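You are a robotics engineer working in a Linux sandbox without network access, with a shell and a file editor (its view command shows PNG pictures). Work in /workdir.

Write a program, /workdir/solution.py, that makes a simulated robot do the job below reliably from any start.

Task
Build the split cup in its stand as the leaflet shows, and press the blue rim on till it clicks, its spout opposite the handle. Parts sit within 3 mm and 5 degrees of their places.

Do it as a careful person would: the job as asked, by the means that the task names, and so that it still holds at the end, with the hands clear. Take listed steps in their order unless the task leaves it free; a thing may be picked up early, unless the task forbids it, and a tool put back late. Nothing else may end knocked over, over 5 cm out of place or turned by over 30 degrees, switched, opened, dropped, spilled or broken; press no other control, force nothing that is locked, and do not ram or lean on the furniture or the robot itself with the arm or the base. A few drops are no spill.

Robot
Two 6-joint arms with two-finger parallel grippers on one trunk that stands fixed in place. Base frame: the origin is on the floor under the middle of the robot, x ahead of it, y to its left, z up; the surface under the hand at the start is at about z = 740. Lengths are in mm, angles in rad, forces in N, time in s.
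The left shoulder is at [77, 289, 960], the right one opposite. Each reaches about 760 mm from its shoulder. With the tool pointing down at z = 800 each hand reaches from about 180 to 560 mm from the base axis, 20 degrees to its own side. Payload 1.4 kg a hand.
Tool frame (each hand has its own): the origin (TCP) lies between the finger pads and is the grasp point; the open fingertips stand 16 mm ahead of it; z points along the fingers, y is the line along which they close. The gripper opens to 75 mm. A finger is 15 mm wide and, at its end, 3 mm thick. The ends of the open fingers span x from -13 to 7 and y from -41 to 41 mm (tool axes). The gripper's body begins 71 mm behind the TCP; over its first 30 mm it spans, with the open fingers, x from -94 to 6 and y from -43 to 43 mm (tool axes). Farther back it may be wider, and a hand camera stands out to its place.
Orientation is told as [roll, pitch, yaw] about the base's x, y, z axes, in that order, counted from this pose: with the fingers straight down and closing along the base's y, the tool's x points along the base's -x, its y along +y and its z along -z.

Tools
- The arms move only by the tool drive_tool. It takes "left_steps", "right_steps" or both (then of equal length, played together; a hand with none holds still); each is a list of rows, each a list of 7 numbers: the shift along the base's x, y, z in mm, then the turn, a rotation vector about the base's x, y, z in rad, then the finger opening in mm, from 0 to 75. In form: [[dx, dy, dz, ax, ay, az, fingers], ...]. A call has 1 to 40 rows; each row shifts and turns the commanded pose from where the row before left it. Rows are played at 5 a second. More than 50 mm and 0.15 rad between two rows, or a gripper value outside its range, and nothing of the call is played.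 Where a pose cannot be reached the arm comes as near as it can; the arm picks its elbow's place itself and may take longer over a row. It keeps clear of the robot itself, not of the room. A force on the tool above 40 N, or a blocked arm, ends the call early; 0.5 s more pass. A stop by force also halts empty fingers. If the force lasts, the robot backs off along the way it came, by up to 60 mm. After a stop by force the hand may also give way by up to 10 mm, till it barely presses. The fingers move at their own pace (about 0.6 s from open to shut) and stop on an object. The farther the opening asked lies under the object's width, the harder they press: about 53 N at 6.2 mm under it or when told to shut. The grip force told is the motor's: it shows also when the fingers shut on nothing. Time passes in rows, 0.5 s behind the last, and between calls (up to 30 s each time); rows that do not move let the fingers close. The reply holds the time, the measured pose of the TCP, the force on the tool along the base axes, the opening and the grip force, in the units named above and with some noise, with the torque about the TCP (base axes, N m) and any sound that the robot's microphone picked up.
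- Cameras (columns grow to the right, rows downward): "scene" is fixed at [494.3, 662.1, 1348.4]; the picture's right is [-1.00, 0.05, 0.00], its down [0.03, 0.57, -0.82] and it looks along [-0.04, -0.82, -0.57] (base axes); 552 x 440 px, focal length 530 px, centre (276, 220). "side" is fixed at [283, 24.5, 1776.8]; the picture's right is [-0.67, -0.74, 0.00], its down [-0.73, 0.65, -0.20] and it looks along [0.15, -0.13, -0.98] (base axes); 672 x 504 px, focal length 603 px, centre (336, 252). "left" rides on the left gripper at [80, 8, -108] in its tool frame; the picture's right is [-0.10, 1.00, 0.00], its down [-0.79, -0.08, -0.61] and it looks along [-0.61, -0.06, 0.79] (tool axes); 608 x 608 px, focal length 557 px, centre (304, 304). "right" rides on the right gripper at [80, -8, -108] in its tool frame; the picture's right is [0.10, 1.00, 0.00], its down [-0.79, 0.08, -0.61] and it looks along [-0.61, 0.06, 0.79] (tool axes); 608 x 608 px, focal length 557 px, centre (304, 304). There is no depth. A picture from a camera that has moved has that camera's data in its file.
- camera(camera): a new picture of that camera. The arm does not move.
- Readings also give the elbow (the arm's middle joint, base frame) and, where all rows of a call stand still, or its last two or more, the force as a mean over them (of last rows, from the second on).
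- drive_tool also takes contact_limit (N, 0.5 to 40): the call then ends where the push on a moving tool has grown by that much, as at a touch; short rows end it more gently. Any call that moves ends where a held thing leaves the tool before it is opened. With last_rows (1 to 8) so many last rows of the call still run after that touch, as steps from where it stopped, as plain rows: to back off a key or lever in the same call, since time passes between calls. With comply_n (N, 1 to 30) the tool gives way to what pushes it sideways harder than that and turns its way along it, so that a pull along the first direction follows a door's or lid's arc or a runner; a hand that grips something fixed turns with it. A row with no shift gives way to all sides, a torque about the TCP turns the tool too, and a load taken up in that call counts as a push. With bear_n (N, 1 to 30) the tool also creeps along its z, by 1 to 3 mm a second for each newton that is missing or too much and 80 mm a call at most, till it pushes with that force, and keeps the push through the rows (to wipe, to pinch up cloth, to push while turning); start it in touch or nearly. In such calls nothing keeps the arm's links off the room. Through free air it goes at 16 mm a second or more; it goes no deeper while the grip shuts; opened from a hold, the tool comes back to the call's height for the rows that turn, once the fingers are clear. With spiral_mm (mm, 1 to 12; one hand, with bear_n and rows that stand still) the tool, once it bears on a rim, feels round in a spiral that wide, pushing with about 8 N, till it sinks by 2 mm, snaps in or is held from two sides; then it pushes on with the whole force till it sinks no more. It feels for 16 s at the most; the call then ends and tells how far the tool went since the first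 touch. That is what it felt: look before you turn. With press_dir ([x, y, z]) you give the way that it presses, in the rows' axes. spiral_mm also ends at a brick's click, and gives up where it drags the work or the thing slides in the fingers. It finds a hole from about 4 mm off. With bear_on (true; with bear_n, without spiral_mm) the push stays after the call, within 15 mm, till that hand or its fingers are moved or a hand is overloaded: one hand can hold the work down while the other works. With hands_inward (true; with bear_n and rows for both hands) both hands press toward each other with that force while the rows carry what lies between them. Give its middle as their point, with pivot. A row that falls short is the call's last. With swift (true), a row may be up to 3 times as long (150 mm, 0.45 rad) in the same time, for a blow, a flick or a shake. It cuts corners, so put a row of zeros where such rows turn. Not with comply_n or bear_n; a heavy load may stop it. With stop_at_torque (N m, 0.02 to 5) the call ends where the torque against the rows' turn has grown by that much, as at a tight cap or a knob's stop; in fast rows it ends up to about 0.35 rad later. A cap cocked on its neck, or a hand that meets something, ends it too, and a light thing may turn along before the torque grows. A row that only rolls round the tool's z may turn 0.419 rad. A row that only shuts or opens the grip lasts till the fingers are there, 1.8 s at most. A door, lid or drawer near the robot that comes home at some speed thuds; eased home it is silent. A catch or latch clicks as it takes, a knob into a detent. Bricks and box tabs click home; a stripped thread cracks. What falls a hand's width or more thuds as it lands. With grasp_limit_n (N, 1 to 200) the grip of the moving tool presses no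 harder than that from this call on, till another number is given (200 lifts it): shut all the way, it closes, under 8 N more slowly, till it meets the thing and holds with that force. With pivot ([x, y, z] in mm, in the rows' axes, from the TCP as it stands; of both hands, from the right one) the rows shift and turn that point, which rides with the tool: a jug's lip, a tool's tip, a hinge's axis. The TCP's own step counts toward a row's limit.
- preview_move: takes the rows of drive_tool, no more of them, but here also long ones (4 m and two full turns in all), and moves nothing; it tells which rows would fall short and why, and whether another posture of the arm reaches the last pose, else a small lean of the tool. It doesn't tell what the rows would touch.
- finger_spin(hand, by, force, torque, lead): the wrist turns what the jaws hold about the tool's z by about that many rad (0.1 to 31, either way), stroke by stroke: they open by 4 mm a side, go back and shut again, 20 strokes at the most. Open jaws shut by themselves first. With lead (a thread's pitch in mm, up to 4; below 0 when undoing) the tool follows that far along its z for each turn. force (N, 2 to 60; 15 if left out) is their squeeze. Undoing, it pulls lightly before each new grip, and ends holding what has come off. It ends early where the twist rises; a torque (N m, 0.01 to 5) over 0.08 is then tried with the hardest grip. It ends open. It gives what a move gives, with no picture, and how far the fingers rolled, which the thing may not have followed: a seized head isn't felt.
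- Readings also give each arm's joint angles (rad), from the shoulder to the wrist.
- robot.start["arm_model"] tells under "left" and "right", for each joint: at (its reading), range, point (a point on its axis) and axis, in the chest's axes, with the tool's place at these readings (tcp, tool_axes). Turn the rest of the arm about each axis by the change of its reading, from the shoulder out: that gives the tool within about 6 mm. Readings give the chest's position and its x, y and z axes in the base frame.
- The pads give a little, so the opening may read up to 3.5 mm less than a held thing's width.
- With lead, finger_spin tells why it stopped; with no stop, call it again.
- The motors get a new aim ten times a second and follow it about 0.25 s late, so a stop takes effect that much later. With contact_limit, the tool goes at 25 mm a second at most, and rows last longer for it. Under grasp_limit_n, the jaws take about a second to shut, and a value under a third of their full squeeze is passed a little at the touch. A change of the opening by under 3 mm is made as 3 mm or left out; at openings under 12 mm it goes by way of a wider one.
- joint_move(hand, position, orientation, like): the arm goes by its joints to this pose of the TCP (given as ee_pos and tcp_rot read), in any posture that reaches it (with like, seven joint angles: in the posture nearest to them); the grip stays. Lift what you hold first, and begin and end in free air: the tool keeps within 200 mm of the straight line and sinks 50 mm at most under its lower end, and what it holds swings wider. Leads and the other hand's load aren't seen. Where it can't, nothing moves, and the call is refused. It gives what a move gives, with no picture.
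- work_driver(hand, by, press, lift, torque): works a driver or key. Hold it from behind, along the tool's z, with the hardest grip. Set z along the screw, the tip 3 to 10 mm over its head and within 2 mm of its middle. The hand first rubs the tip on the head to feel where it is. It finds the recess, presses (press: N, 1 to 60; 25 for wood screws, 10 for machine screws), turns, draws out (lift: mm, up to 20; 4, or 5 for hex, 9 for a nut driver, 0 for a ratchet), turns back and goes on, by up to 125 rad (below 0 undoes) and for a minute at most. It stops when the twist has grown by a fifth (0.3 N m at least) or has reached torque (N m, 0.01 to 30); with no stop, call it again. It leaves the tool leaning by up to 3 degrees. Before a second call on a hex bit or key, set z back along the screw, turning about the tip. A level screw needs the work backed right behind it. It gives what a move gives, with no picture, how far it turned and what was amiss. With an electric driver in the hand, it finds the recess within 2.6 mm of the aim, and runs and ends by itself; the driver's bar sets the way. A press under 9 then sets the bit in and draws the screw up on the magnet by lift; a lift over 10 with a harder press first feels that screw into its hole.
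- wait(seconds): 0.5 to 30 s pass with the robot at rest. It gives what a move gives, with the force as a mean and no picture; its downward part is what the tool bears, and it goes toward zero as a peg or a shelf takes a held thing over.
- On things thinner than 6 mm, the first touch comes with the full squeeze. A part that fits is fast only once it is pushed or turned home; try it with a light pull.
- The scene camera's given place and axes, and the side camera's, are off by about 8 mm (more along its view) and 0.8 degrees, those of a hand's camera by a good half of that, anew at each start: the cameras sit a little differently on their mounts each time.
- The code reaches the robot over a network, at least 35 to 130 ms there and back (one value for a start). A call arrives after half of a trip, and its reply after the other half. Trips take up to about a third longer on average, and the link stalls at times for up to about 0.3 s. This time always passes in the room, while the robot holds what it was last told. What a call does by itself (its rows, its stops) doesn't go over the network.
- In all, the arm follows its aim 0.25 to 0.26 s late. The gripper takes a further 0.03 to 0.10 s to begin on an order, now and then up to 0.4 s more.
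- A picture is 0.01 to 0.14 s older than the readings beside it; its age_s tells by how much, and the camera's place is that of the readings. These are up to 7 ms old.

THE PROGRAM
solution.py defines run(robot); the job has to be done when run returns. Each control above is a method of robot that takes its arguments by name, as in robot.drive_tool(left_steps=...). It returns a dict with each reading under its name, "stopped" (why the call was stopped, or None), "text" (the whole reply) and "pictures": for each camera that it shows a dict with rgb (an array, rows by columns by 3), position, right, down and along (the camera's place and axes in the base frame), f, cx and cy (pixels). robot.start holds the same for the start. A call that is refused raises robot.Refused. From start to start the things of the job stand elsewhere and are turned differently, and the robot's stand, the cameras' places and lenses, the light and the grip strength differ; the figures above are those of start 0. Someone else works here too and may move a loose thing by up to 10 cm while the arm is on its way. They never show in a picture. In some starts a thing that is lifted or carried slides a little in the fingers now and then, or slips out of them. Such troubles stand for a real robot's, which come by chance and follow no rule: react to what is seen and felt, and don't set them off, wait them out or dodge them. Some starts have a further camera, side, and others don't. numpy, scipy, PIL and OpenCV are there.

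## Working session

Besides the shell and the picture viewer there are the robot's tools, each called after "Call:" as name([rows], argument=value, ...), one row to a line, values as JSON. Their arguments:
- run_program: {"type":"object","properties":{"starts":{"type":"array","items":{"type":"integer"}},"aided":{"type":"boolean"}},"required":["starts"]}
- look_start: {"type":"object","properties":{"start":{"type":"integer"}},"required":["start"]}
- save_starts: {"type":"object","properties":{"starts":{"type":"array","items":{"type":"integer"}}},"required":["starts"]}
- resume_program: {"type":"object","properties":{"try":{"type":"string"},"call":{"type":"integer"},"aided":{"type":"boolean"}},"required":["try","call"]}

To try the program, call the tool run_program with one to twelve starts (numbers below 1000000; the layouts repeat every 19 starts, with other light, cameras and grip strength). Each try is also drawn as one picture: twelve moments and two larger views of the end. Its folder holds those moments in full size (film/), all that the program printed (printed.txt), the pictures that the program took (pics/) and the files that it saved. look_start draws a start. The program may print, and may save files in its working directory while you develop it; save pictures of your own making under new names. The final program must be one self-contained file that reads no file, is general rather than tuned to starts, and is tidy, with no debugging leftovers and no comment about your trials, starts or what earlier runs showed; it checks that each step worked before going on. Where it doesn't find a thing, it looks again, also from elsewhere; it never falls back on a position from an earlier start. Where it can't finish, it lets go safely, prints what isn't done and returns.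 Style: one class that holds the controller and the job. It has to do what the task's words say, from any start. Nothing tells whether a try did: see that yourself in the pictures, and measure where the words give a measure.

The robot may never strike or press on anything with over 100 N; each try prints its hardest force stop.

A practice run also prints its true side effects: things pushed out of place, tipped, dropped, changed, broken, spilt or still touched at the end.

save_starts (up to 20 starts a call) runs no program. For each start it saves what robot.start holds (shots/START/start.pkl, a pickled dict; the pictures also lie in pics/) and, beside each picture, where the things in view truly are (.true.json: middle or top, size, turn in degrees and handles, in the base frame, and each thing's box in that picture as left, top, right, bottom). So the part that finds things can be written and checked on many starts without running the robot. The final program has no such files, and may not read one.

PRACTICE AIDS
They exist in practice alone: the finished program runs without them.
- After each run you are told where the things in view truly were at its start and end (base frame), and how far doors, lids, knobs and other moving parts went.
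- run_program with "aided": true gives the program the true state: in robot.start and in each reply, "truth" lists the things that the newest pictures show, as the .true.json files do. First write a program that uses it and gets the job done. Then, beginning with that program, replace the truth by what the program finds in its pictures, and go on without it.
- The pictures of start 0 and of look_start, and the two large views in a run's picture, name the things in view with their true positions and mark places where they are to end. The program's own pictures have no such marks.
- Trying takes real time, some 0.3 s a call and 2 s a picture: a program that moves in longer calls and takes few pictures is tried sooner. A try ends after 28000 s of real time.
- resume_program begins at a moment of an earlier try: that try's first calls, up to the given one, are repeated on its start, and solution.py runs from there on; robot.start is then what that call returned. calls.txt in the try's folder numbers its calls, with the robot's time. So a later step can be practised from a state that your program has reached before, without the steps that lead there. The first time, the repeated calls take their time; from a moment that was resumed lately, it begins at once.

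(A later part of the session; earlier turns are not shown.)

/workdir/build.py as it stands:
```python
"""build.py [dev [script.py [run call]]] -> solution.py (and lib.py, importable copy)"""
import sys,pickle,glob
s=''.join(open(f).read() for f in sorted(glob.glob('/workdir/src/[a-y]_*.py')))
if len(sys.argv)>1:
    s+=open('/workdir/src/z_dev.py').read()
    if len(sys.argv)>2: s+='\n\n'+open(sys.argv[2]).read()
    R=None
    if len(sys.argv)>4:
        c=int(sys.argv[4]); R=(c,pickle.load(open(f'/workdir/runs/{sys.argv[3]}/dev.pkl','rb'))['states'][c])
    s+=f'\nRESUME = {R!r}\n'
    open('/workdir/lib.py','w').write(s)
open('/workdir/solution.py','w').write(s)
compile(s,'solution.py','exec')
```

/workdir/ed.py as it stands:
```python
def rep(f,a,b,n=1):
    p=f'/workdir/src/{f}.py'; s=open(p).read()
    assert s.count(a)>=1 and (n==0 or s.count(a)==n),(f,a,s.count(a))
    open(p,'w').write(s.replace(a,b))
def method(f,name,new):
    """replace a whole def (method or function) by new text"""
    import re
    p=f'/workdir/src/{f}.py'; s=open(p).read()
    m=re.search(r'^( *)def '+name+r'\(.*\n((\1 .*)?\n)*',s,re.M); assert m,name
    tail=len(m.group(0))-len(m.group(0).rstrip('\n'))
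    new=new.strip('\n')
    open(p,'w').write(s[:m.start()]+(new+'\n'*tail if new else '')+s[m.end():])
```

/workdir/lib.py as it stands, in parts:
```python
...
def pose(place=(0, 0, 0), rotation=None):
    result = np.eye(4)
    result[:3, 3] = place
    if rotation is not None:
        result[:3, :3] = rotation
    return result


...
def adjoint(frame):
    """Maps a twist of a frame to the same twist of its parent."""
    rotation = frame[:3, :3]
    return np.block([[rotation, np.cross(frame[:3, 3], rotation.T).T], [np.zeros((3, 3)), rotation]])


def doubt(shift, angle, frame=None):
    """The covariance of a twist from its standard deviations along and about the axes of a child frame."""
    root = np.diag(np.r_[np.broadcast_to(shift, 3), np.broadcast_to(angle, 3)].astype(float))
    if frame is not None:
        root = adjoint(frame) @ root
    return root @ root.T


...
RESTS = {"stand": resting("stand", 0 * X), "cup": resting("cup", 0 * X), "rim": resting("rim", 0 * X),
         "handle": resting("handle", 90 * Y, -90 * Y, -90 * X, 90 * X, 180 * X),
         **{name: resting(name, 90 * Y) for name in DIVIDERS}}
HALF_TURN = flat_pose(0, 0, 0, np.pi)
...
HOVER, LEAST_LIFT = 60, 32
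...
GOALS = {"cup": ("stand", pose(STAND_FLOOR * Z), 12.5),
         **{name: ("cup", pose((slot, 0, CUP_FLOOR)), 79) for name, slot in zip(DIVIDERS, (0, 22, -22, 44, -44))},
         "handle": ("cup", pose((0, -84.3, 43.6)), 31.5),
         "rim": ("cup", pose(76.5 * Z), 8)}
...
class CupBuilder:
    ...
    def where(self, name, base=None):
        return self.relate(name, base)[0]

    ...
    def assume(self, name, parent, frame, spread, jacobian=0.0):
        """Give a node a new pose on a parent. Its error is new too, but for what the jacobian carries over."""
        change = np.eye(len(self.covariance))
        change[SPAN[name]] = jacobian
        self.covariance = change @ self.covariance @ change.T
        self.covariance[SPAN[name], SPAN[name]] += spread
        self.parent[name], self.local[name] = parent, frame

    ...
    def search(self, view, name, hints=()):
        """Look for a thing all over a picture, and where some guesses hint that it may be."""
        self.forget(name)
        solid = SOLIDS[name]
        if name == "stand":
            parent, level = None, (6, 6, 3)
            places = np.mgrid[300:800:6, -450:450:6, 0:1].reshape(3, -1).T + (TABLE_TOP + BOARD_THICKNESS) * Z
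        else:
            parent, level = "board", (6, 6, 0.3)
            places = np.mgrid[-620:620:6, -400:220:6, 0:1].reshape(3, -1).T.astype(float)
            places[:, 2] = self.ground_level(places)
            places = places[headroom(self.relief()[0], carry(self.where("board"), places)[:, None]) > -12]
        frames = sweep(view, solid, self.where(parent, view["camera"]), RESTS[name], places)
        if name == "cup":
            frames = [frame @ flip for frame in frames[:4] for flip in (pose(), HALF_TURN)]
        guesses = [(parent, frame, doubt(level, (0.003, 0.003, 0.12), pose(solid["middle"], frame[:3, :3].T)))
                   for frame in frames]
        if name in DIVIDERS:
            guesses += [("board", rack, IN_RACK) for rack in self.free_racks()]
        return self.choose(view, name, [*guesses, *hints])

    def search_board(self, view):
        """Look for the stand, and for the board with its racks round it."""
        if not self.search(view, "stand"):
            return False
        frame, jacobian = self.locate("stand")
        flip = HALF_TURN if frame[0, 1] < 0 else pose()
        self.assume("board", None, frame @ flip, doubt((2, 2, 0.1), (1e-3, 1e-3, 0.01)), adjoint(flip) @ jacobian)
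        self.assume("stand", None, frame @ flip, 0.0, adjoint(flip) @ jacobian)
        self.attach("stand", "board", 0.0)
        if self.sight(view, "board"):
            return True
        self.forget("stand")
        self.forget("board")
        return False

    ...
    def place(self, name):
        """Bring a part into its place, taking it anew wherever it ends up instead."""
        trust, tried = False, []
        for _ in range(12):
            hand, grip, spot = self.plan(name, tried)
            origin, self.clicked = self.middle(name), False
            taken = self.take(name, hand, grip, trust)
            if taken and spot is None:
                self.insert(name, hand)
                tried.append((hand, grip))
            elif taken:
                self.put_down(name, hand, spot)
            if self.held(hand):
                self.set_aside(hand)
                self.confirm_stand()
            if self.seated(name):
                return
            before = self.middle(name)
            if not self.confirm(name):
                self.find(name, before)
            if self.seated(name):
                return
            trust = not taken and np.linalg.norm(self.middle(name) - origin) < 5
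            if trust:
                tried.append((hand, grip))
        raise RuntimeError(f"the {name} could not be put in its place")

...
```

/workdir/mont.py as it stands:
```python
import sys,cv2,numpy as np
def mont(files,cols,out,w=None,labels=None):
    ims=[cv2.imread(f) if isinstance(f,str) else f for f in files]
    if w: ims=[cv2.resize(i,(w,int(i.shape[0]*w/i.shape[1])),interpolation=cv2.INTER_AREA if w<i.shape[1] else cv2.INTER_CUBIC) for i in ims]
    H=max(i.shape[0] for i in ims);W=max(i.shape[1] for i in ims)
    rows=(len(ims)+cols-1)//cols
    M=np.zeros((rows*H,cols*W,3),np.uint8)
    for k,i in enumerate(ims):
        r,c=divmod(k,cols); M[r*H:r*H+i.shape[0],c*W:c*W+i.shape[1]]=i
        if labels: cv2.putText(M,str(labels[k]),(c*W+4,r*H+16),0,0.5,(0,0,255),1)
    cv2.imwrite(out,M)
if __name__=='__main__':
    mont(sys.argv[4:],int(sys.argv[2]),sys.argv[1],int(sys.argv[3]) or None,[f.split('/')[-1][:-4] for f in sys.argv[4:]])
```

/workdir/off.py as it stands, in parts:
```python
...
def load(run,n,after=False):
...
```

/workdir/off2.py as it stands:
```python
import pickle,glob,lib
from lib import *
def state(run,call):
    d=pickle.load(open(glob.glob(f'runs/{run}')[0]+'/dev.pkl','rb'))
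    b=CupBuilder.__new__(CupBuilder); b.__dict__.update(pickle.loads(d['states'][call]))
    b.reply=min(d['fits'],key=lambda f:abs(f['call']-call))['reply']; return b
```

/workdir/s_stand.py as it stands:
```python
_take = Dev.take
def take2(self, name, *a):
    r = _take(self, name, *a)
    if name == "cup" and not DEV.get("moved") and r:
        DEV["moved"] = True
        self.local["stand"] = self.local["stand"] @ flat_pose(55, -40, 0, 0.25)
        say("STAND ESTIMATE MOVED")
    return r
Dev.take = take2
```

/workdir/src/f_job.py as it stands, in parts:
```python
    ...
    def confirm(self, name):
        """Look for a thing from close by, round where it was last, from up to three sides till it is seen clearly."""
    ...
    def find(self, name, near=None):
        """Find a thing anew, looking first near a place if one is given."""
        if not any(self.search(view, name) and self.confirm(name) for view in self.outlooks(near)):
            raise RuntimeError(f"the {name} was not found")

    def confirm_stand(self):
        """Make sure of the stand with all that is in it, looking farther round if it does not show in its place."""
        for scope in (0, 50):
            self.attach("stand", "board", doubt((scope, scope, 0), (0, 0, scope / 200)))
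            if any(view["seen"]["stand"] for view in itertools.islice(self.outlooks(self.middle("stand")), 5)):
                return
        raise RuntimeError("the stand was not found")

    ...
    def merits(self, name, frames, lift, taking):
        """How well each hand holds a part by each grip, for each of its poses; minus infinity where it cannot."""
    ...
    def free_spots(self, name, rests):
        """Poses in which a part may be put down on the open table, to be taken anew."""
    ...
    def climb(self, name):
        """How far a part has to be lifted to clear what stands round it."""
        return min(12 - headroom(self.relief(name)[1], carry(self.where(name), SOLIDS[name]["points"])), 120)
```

```bash
cd /workdir && for s in 124 125; do echo == $s; grep -n -A75 "STAND ESTIMATE" runs/026_start$s/log.txt | cut -c1-150 | grep -v 'reach c'; done
```

```text
== 124
72:  STAND ESTIMATE MOVED
73-  > insert c34 t89 cup
74-   o17 right stand BAD q0.18 e-33 s12 [-0.8  6.7  6.2 10.3  9.8 -6. ]
75-   o18 left stand BAD q0.08 e-22 s16 [  8.5   2.3   1.    6.4 -15.2  -1.8]
76-   o17 right cup ok q0.73 e80 s1 [  0.2  -1.7  -2.2 -14.    0.   -0.9]
77-   o18 left cup ok q0.64 e100 s1 [ 0.2  0.3  0.3  6.2 -3.3  0.8]
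78-   < holds False w4.0 off [  1.1  -6.7  32.  -23.2   7.3 -10.2] true [451.0, -46.0, 840.0] -76.0 1 err [0.5 5.5 0.6]
79-  < insert None [451.5 -40.5 840.6] true [451.0, -46.0, 840.0] -76.0 1 err [0.5 5.5 0.6]
80-  > set_aside c38 t99 
81-   > put_down c38 t99 cup
82-    o19 left cup ok q0.65 e105 s1 [ 0.1 -0.  -0.3  9.3 -5.8 -0.5]
83-    < holds True w4.0 off [   64.4  -198.6    33.7   -11.7    17.5 -1573.9] true [283.0, -142.0, 841.0] -166.0 2 err [ 4.  -0.9  1.4]
85-    < straight c43 [-1.3  1.7 -3.8] F[-0.2, 2.1, 3.0]
86-    > let_go c43 t113 
87-     < set_fingers left 13 -> 13.0 0.1
88-     < straight c46 [1.5 0.3 2.6] F[0.7, 1.8, -4.5]
89-   < put_down None [ 286.5 -146.9  784.9] true [284.0, -147.0, 782.0] -166.0 0 err [2.5 0.1 2.9]
90-  o20 side stand BAD q0.14 e-79 s0 [-0.2  0.   0.7 -0.1 -0.1  0.7]
91-  o20 side board ok q0.72 e75 s0 [-0.3  0.8 -2.1 -2.  -0.  -4. ]
92-  o21 scene stand BAD q0.14 e-66 s0 [ 0.2  0.4  1.2 -0.8 -1.5  0.4]
93-  o21 scene board ok q0.79 e70 s0 [ 1.8  1.3 -3.4 -3.5 -3.5  0.6]
94-  o22 right stand BAD q0.27 e-18 s38 [ -0.4  10.9  16.2  25.1  23.8 -17.5]
95-  o22 right board ok q0.68 e42 s1 [-0.3 -1.  -1.4 -6.1 -0.2 -4.2]
96-  o23 right stand BAD q0.08 e-152 s4 [ 2.9 -4.7  2.7 -7.5 -0.4  6.2]
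97-  o23 right board ok q0.60 e36 s1 [-1.2  1.5  3.   6.9  6.9 -2.1]
98-  o24 right stand BAD q0.21 e-24 s8 [-1.7  4.3  8.8 14.7  8.  -3.6]
99-  o24 right board ok q0.79 e27 s0 [-0.2 -0.7  0.2  1.3  2.5 -4.1]
100-  o25 side stand ok q0.54 e86 s2 [-41.7  54.   -0.7  -0.1   1.3 131.4]
101-  o25 side board ok q0.72 e80 s0 [-0.2  0.7 -1.9 -2.5  0.  -3.2]
102-  > confirm c56 t134 cup
103-   o26 right stand ok q0.44 e25 s2 [  1.9  -3.2  -0.3   1.5   4.1 -10.8]
104-   o26 right board ok q0.65 e45 s2 [-2.6  0.4 -1.2  2.8 -3.6 -1.5]
105-   o26 right cup ok q0.76 e226 s2 [ 0.4  3.2  3.1 -3.  -4.1 66.2]
106-  < confirm True [ 283.5 -142.9  782. ] true [284.0, -147.0, 782.0] -166.0 0 err [-0.5  4.1  0. ]
107-  < plan left grip126 dir [ -5. -57. -82.] spot None
108-  > take c59 t145 cup
109-   o27 left cup ok q0.72 e157 s13 [-2.7  7.5  1.7  7.4  1.3 -4. ]
111-   o28 left cup ok q0.68 e141 s3 [-1.2  0.2 -0.1  5.7 -4.4 -0.1]
113-   o29 left cup ok q0.69 e102 s1 [ 0.2  0.5  0.7  3.4 -2.5 -1.6]
115-   < set_fingers left 0 -> 4.0 58.0
116-   < straight c75 [ 2.6 -3.5 14.1] F[0.5, -0.1, -5.6]
117-   o30 left cup ok q0.68 e99 s1 [  0.7   1.1   1.3  -1.6 -14.   17. ]
118-   < holds True w4.0 off [   66.   -269.8    11.5   -50.1     9.7 -1691. ] true [279.0, -142.0, 819.0] -165.0 3 err [ 0.7 -0.1  1.7]
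119-  < take True [ 279.7 -142.1  820.7] true [279.0, -142.0, 819.0] -165.0 3 err [ 0.7 -0.1  1.7]
120-  > insert c77 t174 cup
121-   o31 right stand ok q0.41 e17 s18 [ -2.3   8.8  -2.2   4.6  22.  -30.5]
122-   o32 left stand BAD q0.21 e-6 s1 [ 1.1  1.2  0.9  2.2 -0.9  6.6]
123-   o31 right cup ok q0.77 e98 s6 [  2.1   0.1   0.8 -27.3 -13.3   1.6]
124-   o32 left cup ok q0.67 e93 s2 [-0.1  0.1  0.1  7.4  5.2 -0.4]
125-   < holds True w4.0 off [ -5.1  -4.3  29.2 -24.5  14.3  31.8] true [497.0, 14.0, 837.0] -68.0 2 err [-2.3  1.7 -0.2]
127-   o33 right stand BAD q0.40 e14 s7 [-0.1  3.  -0.8  9.9 11.3 -4.7]
128-   o34 left stand BAD q0.18 e-11 s0 [ 0.7 -0.8 -0.1 -1.1 -1.3  1.4]
129-   o33 right cup ok q0.74 e108 s1 [ 0.3 -1.2 -0.2  2.7 -7.9  3.6]
130-   o34 left cup ok q0.70 e104 s1 [ 0.2  0.3  0.1  5.  -4.9 -0.4]
131-   < holds False w4.0 off [-0.8  0.1 18.9 10.7 -5.5  4.1] true [500.0, 12.0, 826.0] -70.0 1 err [-1.3  1.6  0.3]
132-  < insert None [498.7  13.6 826.3] true [500.0, 12.0, 826.0] -70.0 1 err [-1.3  1.6  0.3]
133-  > set_aside c88 t192 
134-   > put_down c88 t192 cup
135-    o35 left cup ok q0.67 e94 s0 [-0.  -0.1  0.2  3.8 -3.6 -0.4]
136-    < holds True w4.0 off [ -219.5  -149.1    29.6    21.1     0.7 -1568. ] true [289.0, 175.0, 838.0] -160.0 1 err [-2.9  0.7 -0.9]
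138-    < straight c92 [ 0.2  0.2 -2. ] F[0.1, 2.7, 6.1]
139-    > let_go c92 t202 
140-     < set_fingers left 13 -> 13.0 0.0
141-     < straight c95 [-5.1  1.  -7.8] F[0.4, 0.1, -3.8]
142-   < put_down None [279.7 174.2 781.4] true [290.0, 171.0, 782.0] -160.0 0 err [-10.3   3.2  -0.6]
143-  o36 side stand ok q0.54 e90 s1 [-1.1 -0.6 -0.2 -0.1  0.4 -3.1]
144-  o36 side board ok q0.75 e70 s0 [ 0.1  0.6 -1.8 -1.4  0.1 -2. ]
145-  > confirm c97 t208 cup
146-   o37 left stand ok q0.58 e7 s1 [-2.6  0.1 -1.8 -1.9  3.9 -0.5]
147-   o37 left board ok q0.79 e17 s2 [ 0.2 -3.3  1.1 -2.  -7.  -0.1]
== 125
85:  STAND ESTIMATE MOVED
86-  > insert c47 t124 cup
87-   o25 right stand BAD q0.24 e-28 s10 [-5.4  5.9  5.9  8.4 13.1 -0.5]
88-   o26 left stand BAD q0.05 e-15 s2 [ 2.6 -1.4 -1.1 -2.3 -4.8 -1. ]
89-   o25 right cup ok q0.69 e151 s6 [ 1.1 -5.6 -0.1 29.9 -4.   6.8]
90-   o26 left cup ok q0.72 e98 s6 [ 0.2  1.9 -0.6 11.2 -7.5  9.5]
91-   < holds False w4.1 off [ 0.  -7.4 29.2 14.7  9.7 -8.6] true [497.0, -47.0, 835.0] -76.0 1 err [-6.7 -9.9  0.5]
92-  < insert None [490.3 -56.9 835.5] true [497.0, -47.0, 835.0] -76.0 1 err [-6.7 -9.9  0.5]
93-  > set_aside c51 t132 
94-   > put_down c51 t132 cup
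95-    o27 left cup ok q0.76 e108 s1 [ 0.1  0.4 -0.2  3.4 -4.1  2.4]
96-    < holds True w4.1 off [ -169.2  -142.8    34.1    16.6    10.4 -2102.8] true [336.0, 94.0, 841.0] 164.0 2 err [-4.2 -4.7 -0.3]
98-    < straight c55 [ 0.7  0.6 -4. ] F[0.9, 0.0, 3.2]
99-    > let_go c55 t141 
100-     < set_fingers left 13 -> 13.3 0.1
101-     < straight c58 [-2.6  1.3 -3.1] F[0.4, 0.1, -3.6]
102-   < put_down None [328.5  85.8 782.2] true [331.0, 92.0, 782.0] 165.0 0 err [-2.5 -6.2  0.2]
103-  o28 side stand BAD q0.34 e1 s0 [-0.1 -0.  -0.6 -1.2  1.3 -1.8]
104-  o28 side board ok q0.70 e76 s1 [-0.2  0.3 -0.4 -3.8  5.5 11. ]
105-  o29 scene stand BAD q0.22 e-21 s0 [-0.7  0.3 -0.6 -0.6  0.3  1.3]
106-  o29 scene board ok q0.80 e66 s1 [-1.9 -0.3  1.5  5.8 -3.8  6.1]
107-  o30 right stand BAD q0.06 e-161 s13 [  7.3   6.7   1.9  15.3 -15.8  -5.9]
108-  o30 right board ok q0.75 e29 s1 [-2.4  0.9  1.1  3.3  3.6 -5.6]
109-  o31 right stand BAD q0.05 e-183 s2 [ 0.6  2.3  1.1  5.1 -0.6 -3.9]
110-  o31 right board ok q0.77 e36 s0 [ 0.7 -0.3 -0.2  0.1 -2.5 -3. ]
111-  o32 left stand BAD q0.11 e-86 s0 [-0.5  1.5  0.5  2.5  0.3  3.2]
112-  o32 left board ok q0.71 e16 s2 [-2.7  0.8 -3.1 -5.   8.9 -1.6]
113-  o33 side stand BAD q0.28 e-2 s0 [ 0.6  3.6 -0.2 -0.2  0.6 35.2]
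114-  o33 side board ok q0.74 e78 s1 [-0.2  0.5 -0.3 -2.9  4.1 10.5]
115-  o34 scene stand BAD q0.34 e1 s18 [177.8 110.9  -0.4  -0.5   5.7 168.2]
116-  o34 scene board ok q0.80 e73 s0 [-1.5 -0.2  1.3  4.7 -3.6  6.1]
117-  o35 right stand BAD q0.28 e-29 s8 [-35.   47.5   4.3   7.5  -0.2 513.7]
118-  o35 right board ok q0.77 e33 s0 [-0.9 -0.4 -0.   0.  -0.5 -1.8]
119-  o36 right stand ok q0.43 e55 s3 [-35.8  51.4  -2.8  -7.4   0.   98.6]
120-  o36 right board ok q0.69 e44 s0 [-0.1  0.1  0.5  1.9  0.  -2. ]
121-  > confirm c73 t164 cup
122-   o37 left stand ok q0.50 e13 s5 [-6.4  2.4 -2.5 -3.7  1.9  7.4]
123-   o37 left board ok q0.84 e16 s0 [-0.  -0.5  0.1  2.   2.8 -3.5]
124-   o37 left cup ok q0.73 e213 s2 [  1.8   1.7  24.4  -6.6 -21.9   5.8]
125-  < confirm True [327.   84.7 781.1] true [331.0, 92.0, 782.0] 165.0 0 err [-4.  -7.3 -0.9]
126-  < plan left grip126 dir [-36. -46. -81.] spot None
127-  > take c75 t169 cup
128-   o38 left cup ok q0.72 e153 s1 [ 0.9 -1.   1.7  0.5 -4.   2.1]
130-   o39 left cup ok q0.71 e151 s4 [-0.9 -0.8 -0.4 10.7 -2.2 -1. ]
132-   o40 left cup ok q0.70 e103 s1 [-0.4 -0.3  0.8  4.6 -1.5  1.9]
134-   < set_fingers left 0 -> 4.4 56.2
135-   < straight c84 [-1.2  0.6  4.2] F[-0.4, -0.2, -4.3]
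136-   o41 left cup ok q0.74 e104 s2 [ -0.9  -0.5   1.8   1.   -9.5 -21.6]
137-   < holds True w4.4 off [ -149.   -184.7    27.7    -2.6   -26.3 -2214.8] true [335.0, 91.0, 833.0] 163.0 0 err [-3.8 -5.1  0.7]
138-  < take True [331.2  85.9 833.7] true [335.0, 91.0, 833.0] 163.0 0 err [-3.8 -5.1  0.7]
139-  > insert c86 t186 cup
140-   o42 right stand BAD q0.32 e-3 s8 [-7.   3.8  2.6  7.4  5.5  4.3]
141-   o43 left stand BAD q0.12 e-8 s1 [ 2.  -0.8 -0.3 -1.6 -3.2 -0.4]
142-   o42 right cup ok q0.76 e91 s3 [-3.3 -3.4  1.4  2.   4.2 -7.9]
143-   o43 left cup ok q0.69 e94 s1 [ 0.4  0.9 -0.5  1.   2.8  1.8]
144-   < holds False w4.4 off [ -9.3  -6.9  29.6 -14.5  29.   -7.5] true [540.0, 10.0, 835.0] -70.0 2 err [ -6.7 -15.1   1.1]
145-  < insert None [533.3  -5.1 836.1] true [540.0, 10.0, 835.0] -70.0 2 err [ -6.7 -15.1   1.1]
146-  > set_aside c90 t199 
147-   > put_down c90 t199 cup
148-    o44 left cup ok q0.66 e83 s0 [ 0.3  0.2 -0.1  2.9  0.1  2.4]
149-    < holds True w4.4 off [    2.8  -231.6    38.8    30.4    34.2 -1574.1] true [334.0, -69.0, 843.0] -160.0 3 err [-8.9 -5.9  2.4]
151-    < straight c95 [ 0.1  3.6 -6.4] F[0.5, -0.4, 3.1]
152-    > let_go c95 t213 
153-     < set_fingers left 13 -> 13.3 0.1
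154-     < straight c98 [0.5 1.9 1.9] F[0.5, 0.8, -3.7]
155-   < put_down None [324.  -77.9 786.4] true [331.0, -70.0, 782.0] -160.0 0 err [-7.  -7.9  4.4]
156-  o45 side stand ok q0.57 e29 s0 [-0.2 -0.   0.2 -1.4  0.6  0.7]
157-  o45 side board ok q0.82 e43 s0 [-0.2 -0.2 -0.1 -1.7  1.1  6.5]
158-  > confirm c100 t218 cup
159-   o46 right stand BAD q0.40 e12 s1 [-3.1 -1.8  0.3 -2.7  5.5  3.2]
160-   o46 right cup ok q0.76 e216 s2 [ 2.5  0.5  3.  -4.2 -7.7 -9.2]
```

```bash
cd /workdir && python - <<'EOF'
import re,glob,collections
tot=collections.Counter(); 
for run in sorted(glob.glob('runs/02[0-5]*')):
    try: log=open(run+'/log.txt').read()
    except: continue
    for m in re.finditer(r'> insert c\d+ t\d+ (.*)\n([\s\S]*?)< insert',log):
        name=m[1]
        for k,part in enumerate(m[2].split('< holds')[:-1]):
            fits=[(a,b,float(q)) for a,b,q in re.findall(r'o\d+ \w+ (stand|cup) (ok|BAD) q([\d.]+)',part) if a!=name]
            ok=any(b=='ok' for a,b,q in fits)
            tot[k==0,ok]+=1
            if not ok: print(run,name,k,fits)
print(tot)
EOF
```

```text
Counter({(False, True): 710, (True, True): 244})
```

```bash
cd /workdir && python - <<'EOF'
from ed import *
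method('f_job','confirm_stand','')
rep('g_do','''                self.confirm_stand()
''','''                if name == "cup" and not self.confirm("stand"):
                    self.find("stand")
''')
rep('d_see','''            frames = [frame @ flip for frame in frames[:4] for flip in (pose(), HALF_TURN)]
''','''            frames = [frame @ flip for frame in frames[:4] for flip in (pose(), HALF_TURN)]
        elif name == "stand":
            frames = [frame @ HALF_TURN if frame[0, 1] < 0 else frame for frame in frames]
''')
rep('d_see','''        flip = HALF_TURN if frame[0, 1] < 0 else pose()
        self.assume("board", None, frame @ flip, doubt((2, 2, 0.1), (1e-3, 1e-3, 0.01)), adjoint(flip) @ jacobian)
        self.assume("stand", None, frame @ flip, 0.0, adjoint(flip) @ jacobian)
''','''        self.assume("board", None, frame, doubt((2, 2, 0.1), (1e-3, 1e-3, 0.01)), jacobian)
''')
EOF
python build.py dev s_stand.py && echo built && sed -n 36,48p src/f_job.py
```

```text
built
        for wish in ((-0.5, 0.4 * SIDES[hand], 1), (-0.6, -0.5 * SIDES[hand], 1), (-1, 0, 0.8)):
            if self.watch(hand, place, wish, 290):
                view = self.look(hand, *(other for other in ("stand", "cup", "rim", "board") if other != name))
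                if self.search(view, name, hints):
                    return True
        self.forget(name)
        return False

    def find(self, name, near=None):
        """Find a thing anew, looking first near a place if one is given."""
        if not any(self.search(view, name) and self.confirm(name) for view in self.outlooks(near)):
            raise RuntimeError(f"the {name} was not found")
```

Call:
run_program(starts=[124,125], aided=true)

```text
start 124: the program ran to its end; ended at 600 s after 398 calls; force stops 0; side effects: none; picture: runs/027_start124/film.png
truly, at the start (base frame, mm): split cup middle [555.0, 196.0, 791.0], turned -21.0 degrees; wide divider middle [470.0, -255.0, 801.0], turned -90.0 degrees; medium divider middle [470.0, -135.0, 801.0], turned -90.0 degrees; medium divider middle [470.0, -295.0, 801.0], turned -90.0 degrees; narrow divider middle [470.0, -216.0, 801.0], turned -90.0 degrees; narrow divider middle [470.0, -176.0, 801.0], turned -90.0 degrees; cup handle middle [459.0, 462.0, 748.0], turned 64.0 degrees; spout rim middle [630.0, -191.0, 765.0], turned 0.0 degrees; cup stand middle [505.0, 15.0, 763.0], turned -90.0 degrees; split cup board middle [555.0, 15.0, 777.0], turned -90.0 degrees
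truly, at the end (base frame, mm): split cup middle [497.0, 14.0, 809.0], turned -89.0 degrees; wide divider middle [504.0, 14.0, 823.0], turned -89.0 degrees; medium divider middle [504.0, -8.0, 823.0], turned -89.0 degrees; medium divider middle [504.0, 36.0, 823.0], turned -89.0 degrees; narrow divider middle [504.0, 59.0, 823.0], turned -89.0 degrees; narrow divider middle [505.0, -30.0, 823.0], turned -89.0 degrees; cup handle middle [420.0, 13.0, 812.0], turned -89.0 degrees; spout rim middle [518.0, 15.0, 860.0], turned -86.0 degrees
done ['cup', 'wide divider', 'first medium divider', 'second medium divider', 'first narrow divider', 'second narrow divider', 'handle', 'rim'] calls 398 pics 141 cpu 85 t 599.7

start 125: the program ran to its end; ended at 446 s after 278 calls; force stops 0; side effects: none; picture: runs/027_start125/film.png
truly, at the start (base frame, mm): split cup middle [581.0, 228.0, 791.0], turned -19.0 degrees; wide divider middle [520.0, -255.0, 801.0], turned -90.0 degrees; medium divider middle [520.0, -135.0, 801.0], turned -90.0 degrees; medium divider middle [520.0, -295.0, 801.0], turned -90.0 degrees; narrow divider middle [520.0, -217.0, 801.0], turned -90.0 degrees; narrow divider middle [520.0, -177.0, 801.0], turned -90.0 degrees; cup handle middle [513.0, 427.0, 757.0], turned -57.0 degrees; spout rim middle [680.0, -191.0, 765.0], turned 0.0 degrees; cup stand middle [555.0, 15.0, 763.0], turned -90.0 degrees; split cup board middle [605.0, 15.0, 777.0], turned -90.0 degrees
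truly, at the end (base frame, mm): split cup middle [547.0, 14.0, 809.0], turned -90.0 degrees; wide divider middle [556.0, 14.0, 823.0], turned -90.0 degrees; medium divider middle [555.0, -8.0, 823.0], turned -90.0 degrees; medium divider middle [555.0, 36.0, 823.0], turned -90.0 degrees; narrow divider middle [556.0, -30.0, 823.0], turned -90.0 degrees; narrow divider middle [556.0, 58.0, 823.0], turned -90.0 degrees; cup handle middle [513.0, 427.0, 757.0], turned -57.0 degrees; spout rim middle [680.0, -191.0, 765.0], turned 0.0 degrees
Stopped: the handle cannot be taken as it lies. Not in place: handle, rim.
done ['cup', 'wide divider', 'first medium divider', 'second medium divider', 'first narrow divider', 'second narrow divider'] calls 278 pics 106 cpu 83 t 446.0
```

```bash
cd /workdir && tail -8 runs/027_start125/log.txt | cut -c1-200; grep -n "handle" runs/027_start125/log.txt | cut -c1-200; cat > t13.py <<'EOF'
from off2 import *
import sys
np.set_printoptions(precision=2,suppress=True,linewidth=200)
run=sys.argv[1]; name=sys.argv[2]
d=pickle.load(open(f'runs/{run}/dev.pkl','rb'))
b=state(run,max(d['states']))
print(b.where(name), b.where('board')[:3,3], b.offsets)
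parent, goal, depth = GOALS[name]
for lift in (max(b.climb(name),LEAST_LIFT),20,10):
    here=b.merits(name,[b.where(name)],lift,True)
    print('lift',lift,'here',np.isfinite(here).sum((0,2)),here.max((0,2)))
for lift in (depth+15,depth+8):
    there=b.merits(name,[b.where(parent)@goal],lift,False)[0]
    print('there',np.isfinite(there).sum(1),there.max(1),np.flatnonzero(np.isfinite(there[0])),np.flatnonzero(np.isfinite(there[1])))
spots=b.free_spots(name,RESTS[name][:3]); print(len(spots))
between=b.merits(name,spots,LEAST_LIFT,True)
print(np.isfinite(between).sum((0,2)),(between+there).max(),(between+here).max())
EOF
python t13.py 027_start125 handle
```

```text
  o105 left stand ok q0.72 e87 s0 [ 0.8 -0.  -0.3 -1.5 -1.9 -1.8]
  o105 left cup ok q0.74 e134 s0 [ 0.5  0.  -0.  -0.1 -0.3 -0.4]
  o105 left second narrow divider ok q0.79 e18 s0 [ 1.1  0.1 -0.6 -8.5 -8.9 -5.8]
  o106 right cup ok q0.59 e22 s3 [-1.7  1.4  1.4  4.1  0.8  4.9]
  o106 right second narrow divider ok q0.75 e13 s0 [ 0.3  0.4 -0.6  0.6 10.7  1.7]
  < inspect True off [ 0.3  1.5  0.6 -4.2  6.7 -7.7] true [556.0, 58.0, 823.0] -90.0 0 err [ -7.  -17.4  -0.4]
 < place None [549.   40.6 822.6] true [556.0, 58.0, 823.0] -90.0 0 err [ -7.  -17.4  -0.4]
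 > place c276 t434 handle
8:  o2 side handle ok q0.64 e21 s0 [  2.9   0.3  -1.5   0.2 -22.2  -3.6]
53:  > confirm c21 t62 handle
55:  > find c27 t78 handle
58:   o15 side handle ok q0.55 e17 s0 [-1.3 -0.6 -1.2 -0.1 -1.7 -1.6]
59:   > confirm c28 t78 handle
60:    o17 right handle ok q0.70 e33 s27 [-41.3 -25.    3.5   4.4   4.3 184.2]
408: > place c276 t434 handle
[[   0.98   -0.18    0.04  126.72]
 [  -0.04    0.01    1.   -234.47]
 [  -0.19   -0.98    0.    763.88]
 [   0.      0.      0.      1.  ]] [545.35  -3.72 746.4 ] {'left': array([-0.05, -0.01,  0.02, -0.04,  0.04, -0.01]), 'right': array([-0.05,  0.01,  0.01,  0.09,  0.01,  0.01])}
lift 120 here [0 0] [-inf -inf]
lift 20 here [0 0] [-inf -inf]
lift 10 here [0 0] [-inf -inf]
there [20 13] [-0.03 -0.03] [  0  14  15  29  30  46  47  48  92  94 190 191 192 206 207 208 226 227 228 229] [134 186 188 190 191 192 206 207 208 226 227 228 229]
there [20 13] [-0.03 -0.03] [  0  14  15  29  30  46  47  48  92  94 190 191 192 206 207 208 226 227 228 229] [134 186 188 190 191 192 206 207 208 226 227 228 229]
252
[7661 7276] -0.19849822509338128 -inf
```

```bash
cd /workdir && sed -n 1,64p runs/027_start125/log.txt | cut -c1-170; cd runs/027_start125; python ../../mont.py /workdir/v/m.jpg 3 620 o002_* o013_* o014_* o015_* o016_* o017_*
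```

```text
 > survey c0 t0 
  o1 side stand ok q0.73 e148 s1 [-10.9   6.5  -9.6   3.5  -3.7  -2.9]
  o1 side board ok q0.73 e56 s0 [-0.1 -0.3 -0.8 -0.7 -2.1  4.2]
  o2 side stand ok q0.73 e94 s0 [ 0.4  0.1 -0.5  1.  -0.2 -1.5]
  o2 side board ok q0.77 e63 s0 [-0.5  0.4 -0.6 -1.3 -1.2  1.4]
  o2 side cup ok q0.72 e130 s1 [-0.4  1.   1.8 -9.   8.1  5.9]
  o2 side rim ok q0.75 e45 s1 [ -1.2  -3.5  -2.2  -0.1   0.8 -19. ]
  o2 side handle ok q0.64 e21 s0 [  2.9   0.3  -1.5   0.2 -22.2  -3.6]
  o3 scene stand ok q0.70 e46 s8 [-30.8  20.1 -24.8   3.6  22.8  11.5]
  o3 scene board ok q0.57 e66 s2 [-10.   -1.    9.1  -1.3 -11.8  -1.6]
  o3 scene wide divider ok q0.71 e22 s2 [-0.4  0.2  4.3 -2.7  9.7  4.4]
  o3 scene first medium divider ok q0.81 e31 s0 [ 1.3  0.1  0.7 -1.9  6.6  1. ]
  o3 scene second medium divider ok q0.73 e13 s0 [ 0.1 -0.2  0.4  0.1  2.7 -0.3]
  o3 scene first narrow divider ok q0.81 e18 s1 [-0.7 -1.   2.4 -1.2 13.9  0.2]
  o3 scene second narrow divider ok q0.48 e5 s0 [-0.6 -0.5  0.2  0.3 -2.1 -0.3]
  o4 left stand ok q0.76 e216 s7 [ -3.9  -6.3  -1.7 -44.  -33.5  -7.7]
  o4 left board ok q0.83 e56 s2 [  1.1   0.3  -1.3  -8.3  -3.8 -11.9]
  o4 left rim ok q0.73 e50 s1 [ 0.1 -1.5  0.6 -4.6 -2.7  1.7]
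  o4 left first medium divider ok q0.79 e40 s1 [ 0.9  0.5  0.  -5.1 -3.3 -2.1]
  o5 left stand ok q0.65 e121 s1 [ 0.4  1.3 -0.2 -4.3  2.9 -3.5]
  o5 left board ok q0.81 e40 s3 [ -2.1  -0.8   0.6 -12.6   4.9  -5.9]
  o5 left rim ok q0.63 e7 s1 [-0.6 -0.7 -0.9 -1.8  0.9 -6.1]
  o6 left stand ok q0.73 e160 s2 [-1.8  2.7  2.1 -0.5 -3.9  1.4]
  o6 left board ok q0.82 e26 s2 [ 0.3  0.6 -1.3 -7.1 -1.9 -2.5]
  o7 right stand ok q0.77 e202 s14 [-21.8  15.   21.7  99.6  18.3  28.3]
  o7 right board ok q0.66 e52 s4 [  0.8   1.3  -0.1  12.3   5.  -11.4]
  o7 right rim ok q0.69 e44 s1 [ 0.4 -0.3  0.1 -1.5 -5.3 15.7]
  o7 right first medium divider ok q0.78 e40 s2 [-1.7  0.  -1.4  2.6 -6.6 -3.5]
  o7 right first narrow divider ok q0.79 e16 s0 [ 0.5 -0.6 -0.2  1.1 13.3 -0.3]
  o8 right stand ok q0.76 e114 s12 [ 10.7  -3.9  -7.3   9.1 -12.2  -3.8]
  o8 right board ok q0.65 e72 s3 [ 4.  -1.7  2.6  2.   6.3 -5. ]
  o8 right rim ok q0.80 e47 s1 [-0.3 -0.5 -1.3  1.2 -0.3  2.4]
  o8 right wide divider ok q0.71 e18 s2 [ 0.5 -2.6 -0.3  1.6 -3.6 -2.1]
  o8 right first medium divider ok q0.71 e30 s2 [-0.  -0.4 -1.5  5.4  1.3  2.6]
  o8 right second medium divider ok q0.82 e31 s1 [ 0.5 -1.4 -0.4  0.4  5.2 -3. ]
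  o8 right first narrow divider ok q0.64 e18 s1 [ 0.3 -0.5 -0.4  1.8  5.3 -1. ]
  o8 right second narrow divider ok q0.79 e29 s1 [ 1.4 -0.1 -0.1  0.6 26.3 -0.7]
  o9 right stand ok q0.73 e219 s7 [-5.6  2.1  6.6 12.5 12.5 -1.2]
  o9 right board ok q0.66 e30 s1 [-0.3 -0.8 -0.1 -1.  -2.  -3.3]
  o9 right rim ok q0.69 e69 s2 [ 0.5 -1.1 -0.3 -7.7 -7.3 -2. ]
  o9 right first medium divider ok q0.75 e35 s1 [ 0.3 -0.2  0.5 -1.9  1.  -0.1]
  o9 right first narrow divider ok q0.85 e9 s0 [ 0.3 -0.4  0.3 -0.7 -1.5 -0.8]
  o9 right second narrow divider ok q0.76 e20 s0 [ 0.  -0.1  0.4 -1.6  1.3 -1.5]
  > confirm c17 t49 cup
   o10 left stand ok q0.72 e45 s1 [-1.5  0.9 -1.4 -1.4  3.8  2.3]
   o10 left board ok q0.80 e12 s3 [-3.  -1.3  1.5 -7.5  0.1 -6.2]
   o10 left cup ok q0.74 e215 s2 [ 0.6 -0.7 27.5 -0.3  5.7  1. ]
  < confirm True [578.6 215.  791.7] true [581.0, 228.0, 791.0] -19.0 0 err [ -2.4 -13.    0.7]
  > confirm c19 t54 rim
   o11 right board ok q0.64 e13 s7 [ 6.8  4.3 -0.9 13.1 -3.   2.7]
   o11 right rim ok q0.74 e132 s2 [ 1.2  0.  24.7 -0.2 17.7  7.8]
  < confirm True [ 665.8 -209.6  761.8] true [680.0, -191.0, 765.0] 0.0 0 err [-14.2 -18.6  -3.2]
  > confirm c21 t62 handle
  < confirm False None 
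  > find c27 t78 handle
   o15 side stand ok q0.69 e56 s0 [ 0.2  0.   0.4  1.4 -1.9  3.6]
   o15 side board ok q0.69 e77 s1 [-0.4  1.  -1.1 -5.7  6.  12.5]
   o15 side handle ok q0.55 e17 s0 [-1.3 -0.6 -1.2 -0.1 -1.7 -1.6]
   > confirm c28 t78 handle
    o17 right handle ok q0.70 e33 s27 [-41.3 -25.    3.5   4.4   4.3 184.2]
   < confirm True [ 129.  -232.8  762.8] true [513.0, 427.0, 757.0] -57.0 90 err [-384.  -659.8    5.8]
  < find None [ 129.  -232.8  762.8] true [513.0, 427.0, 757.0] -57.0 90 err [-384.  -659.8    5.8]
 < survey [-43.6 -24.3  27.3 -33.4  40.1  -5.8] [-34.1   5.7   0.2  90.7  11.4  18. ]
 > place c32 t96 cup
```

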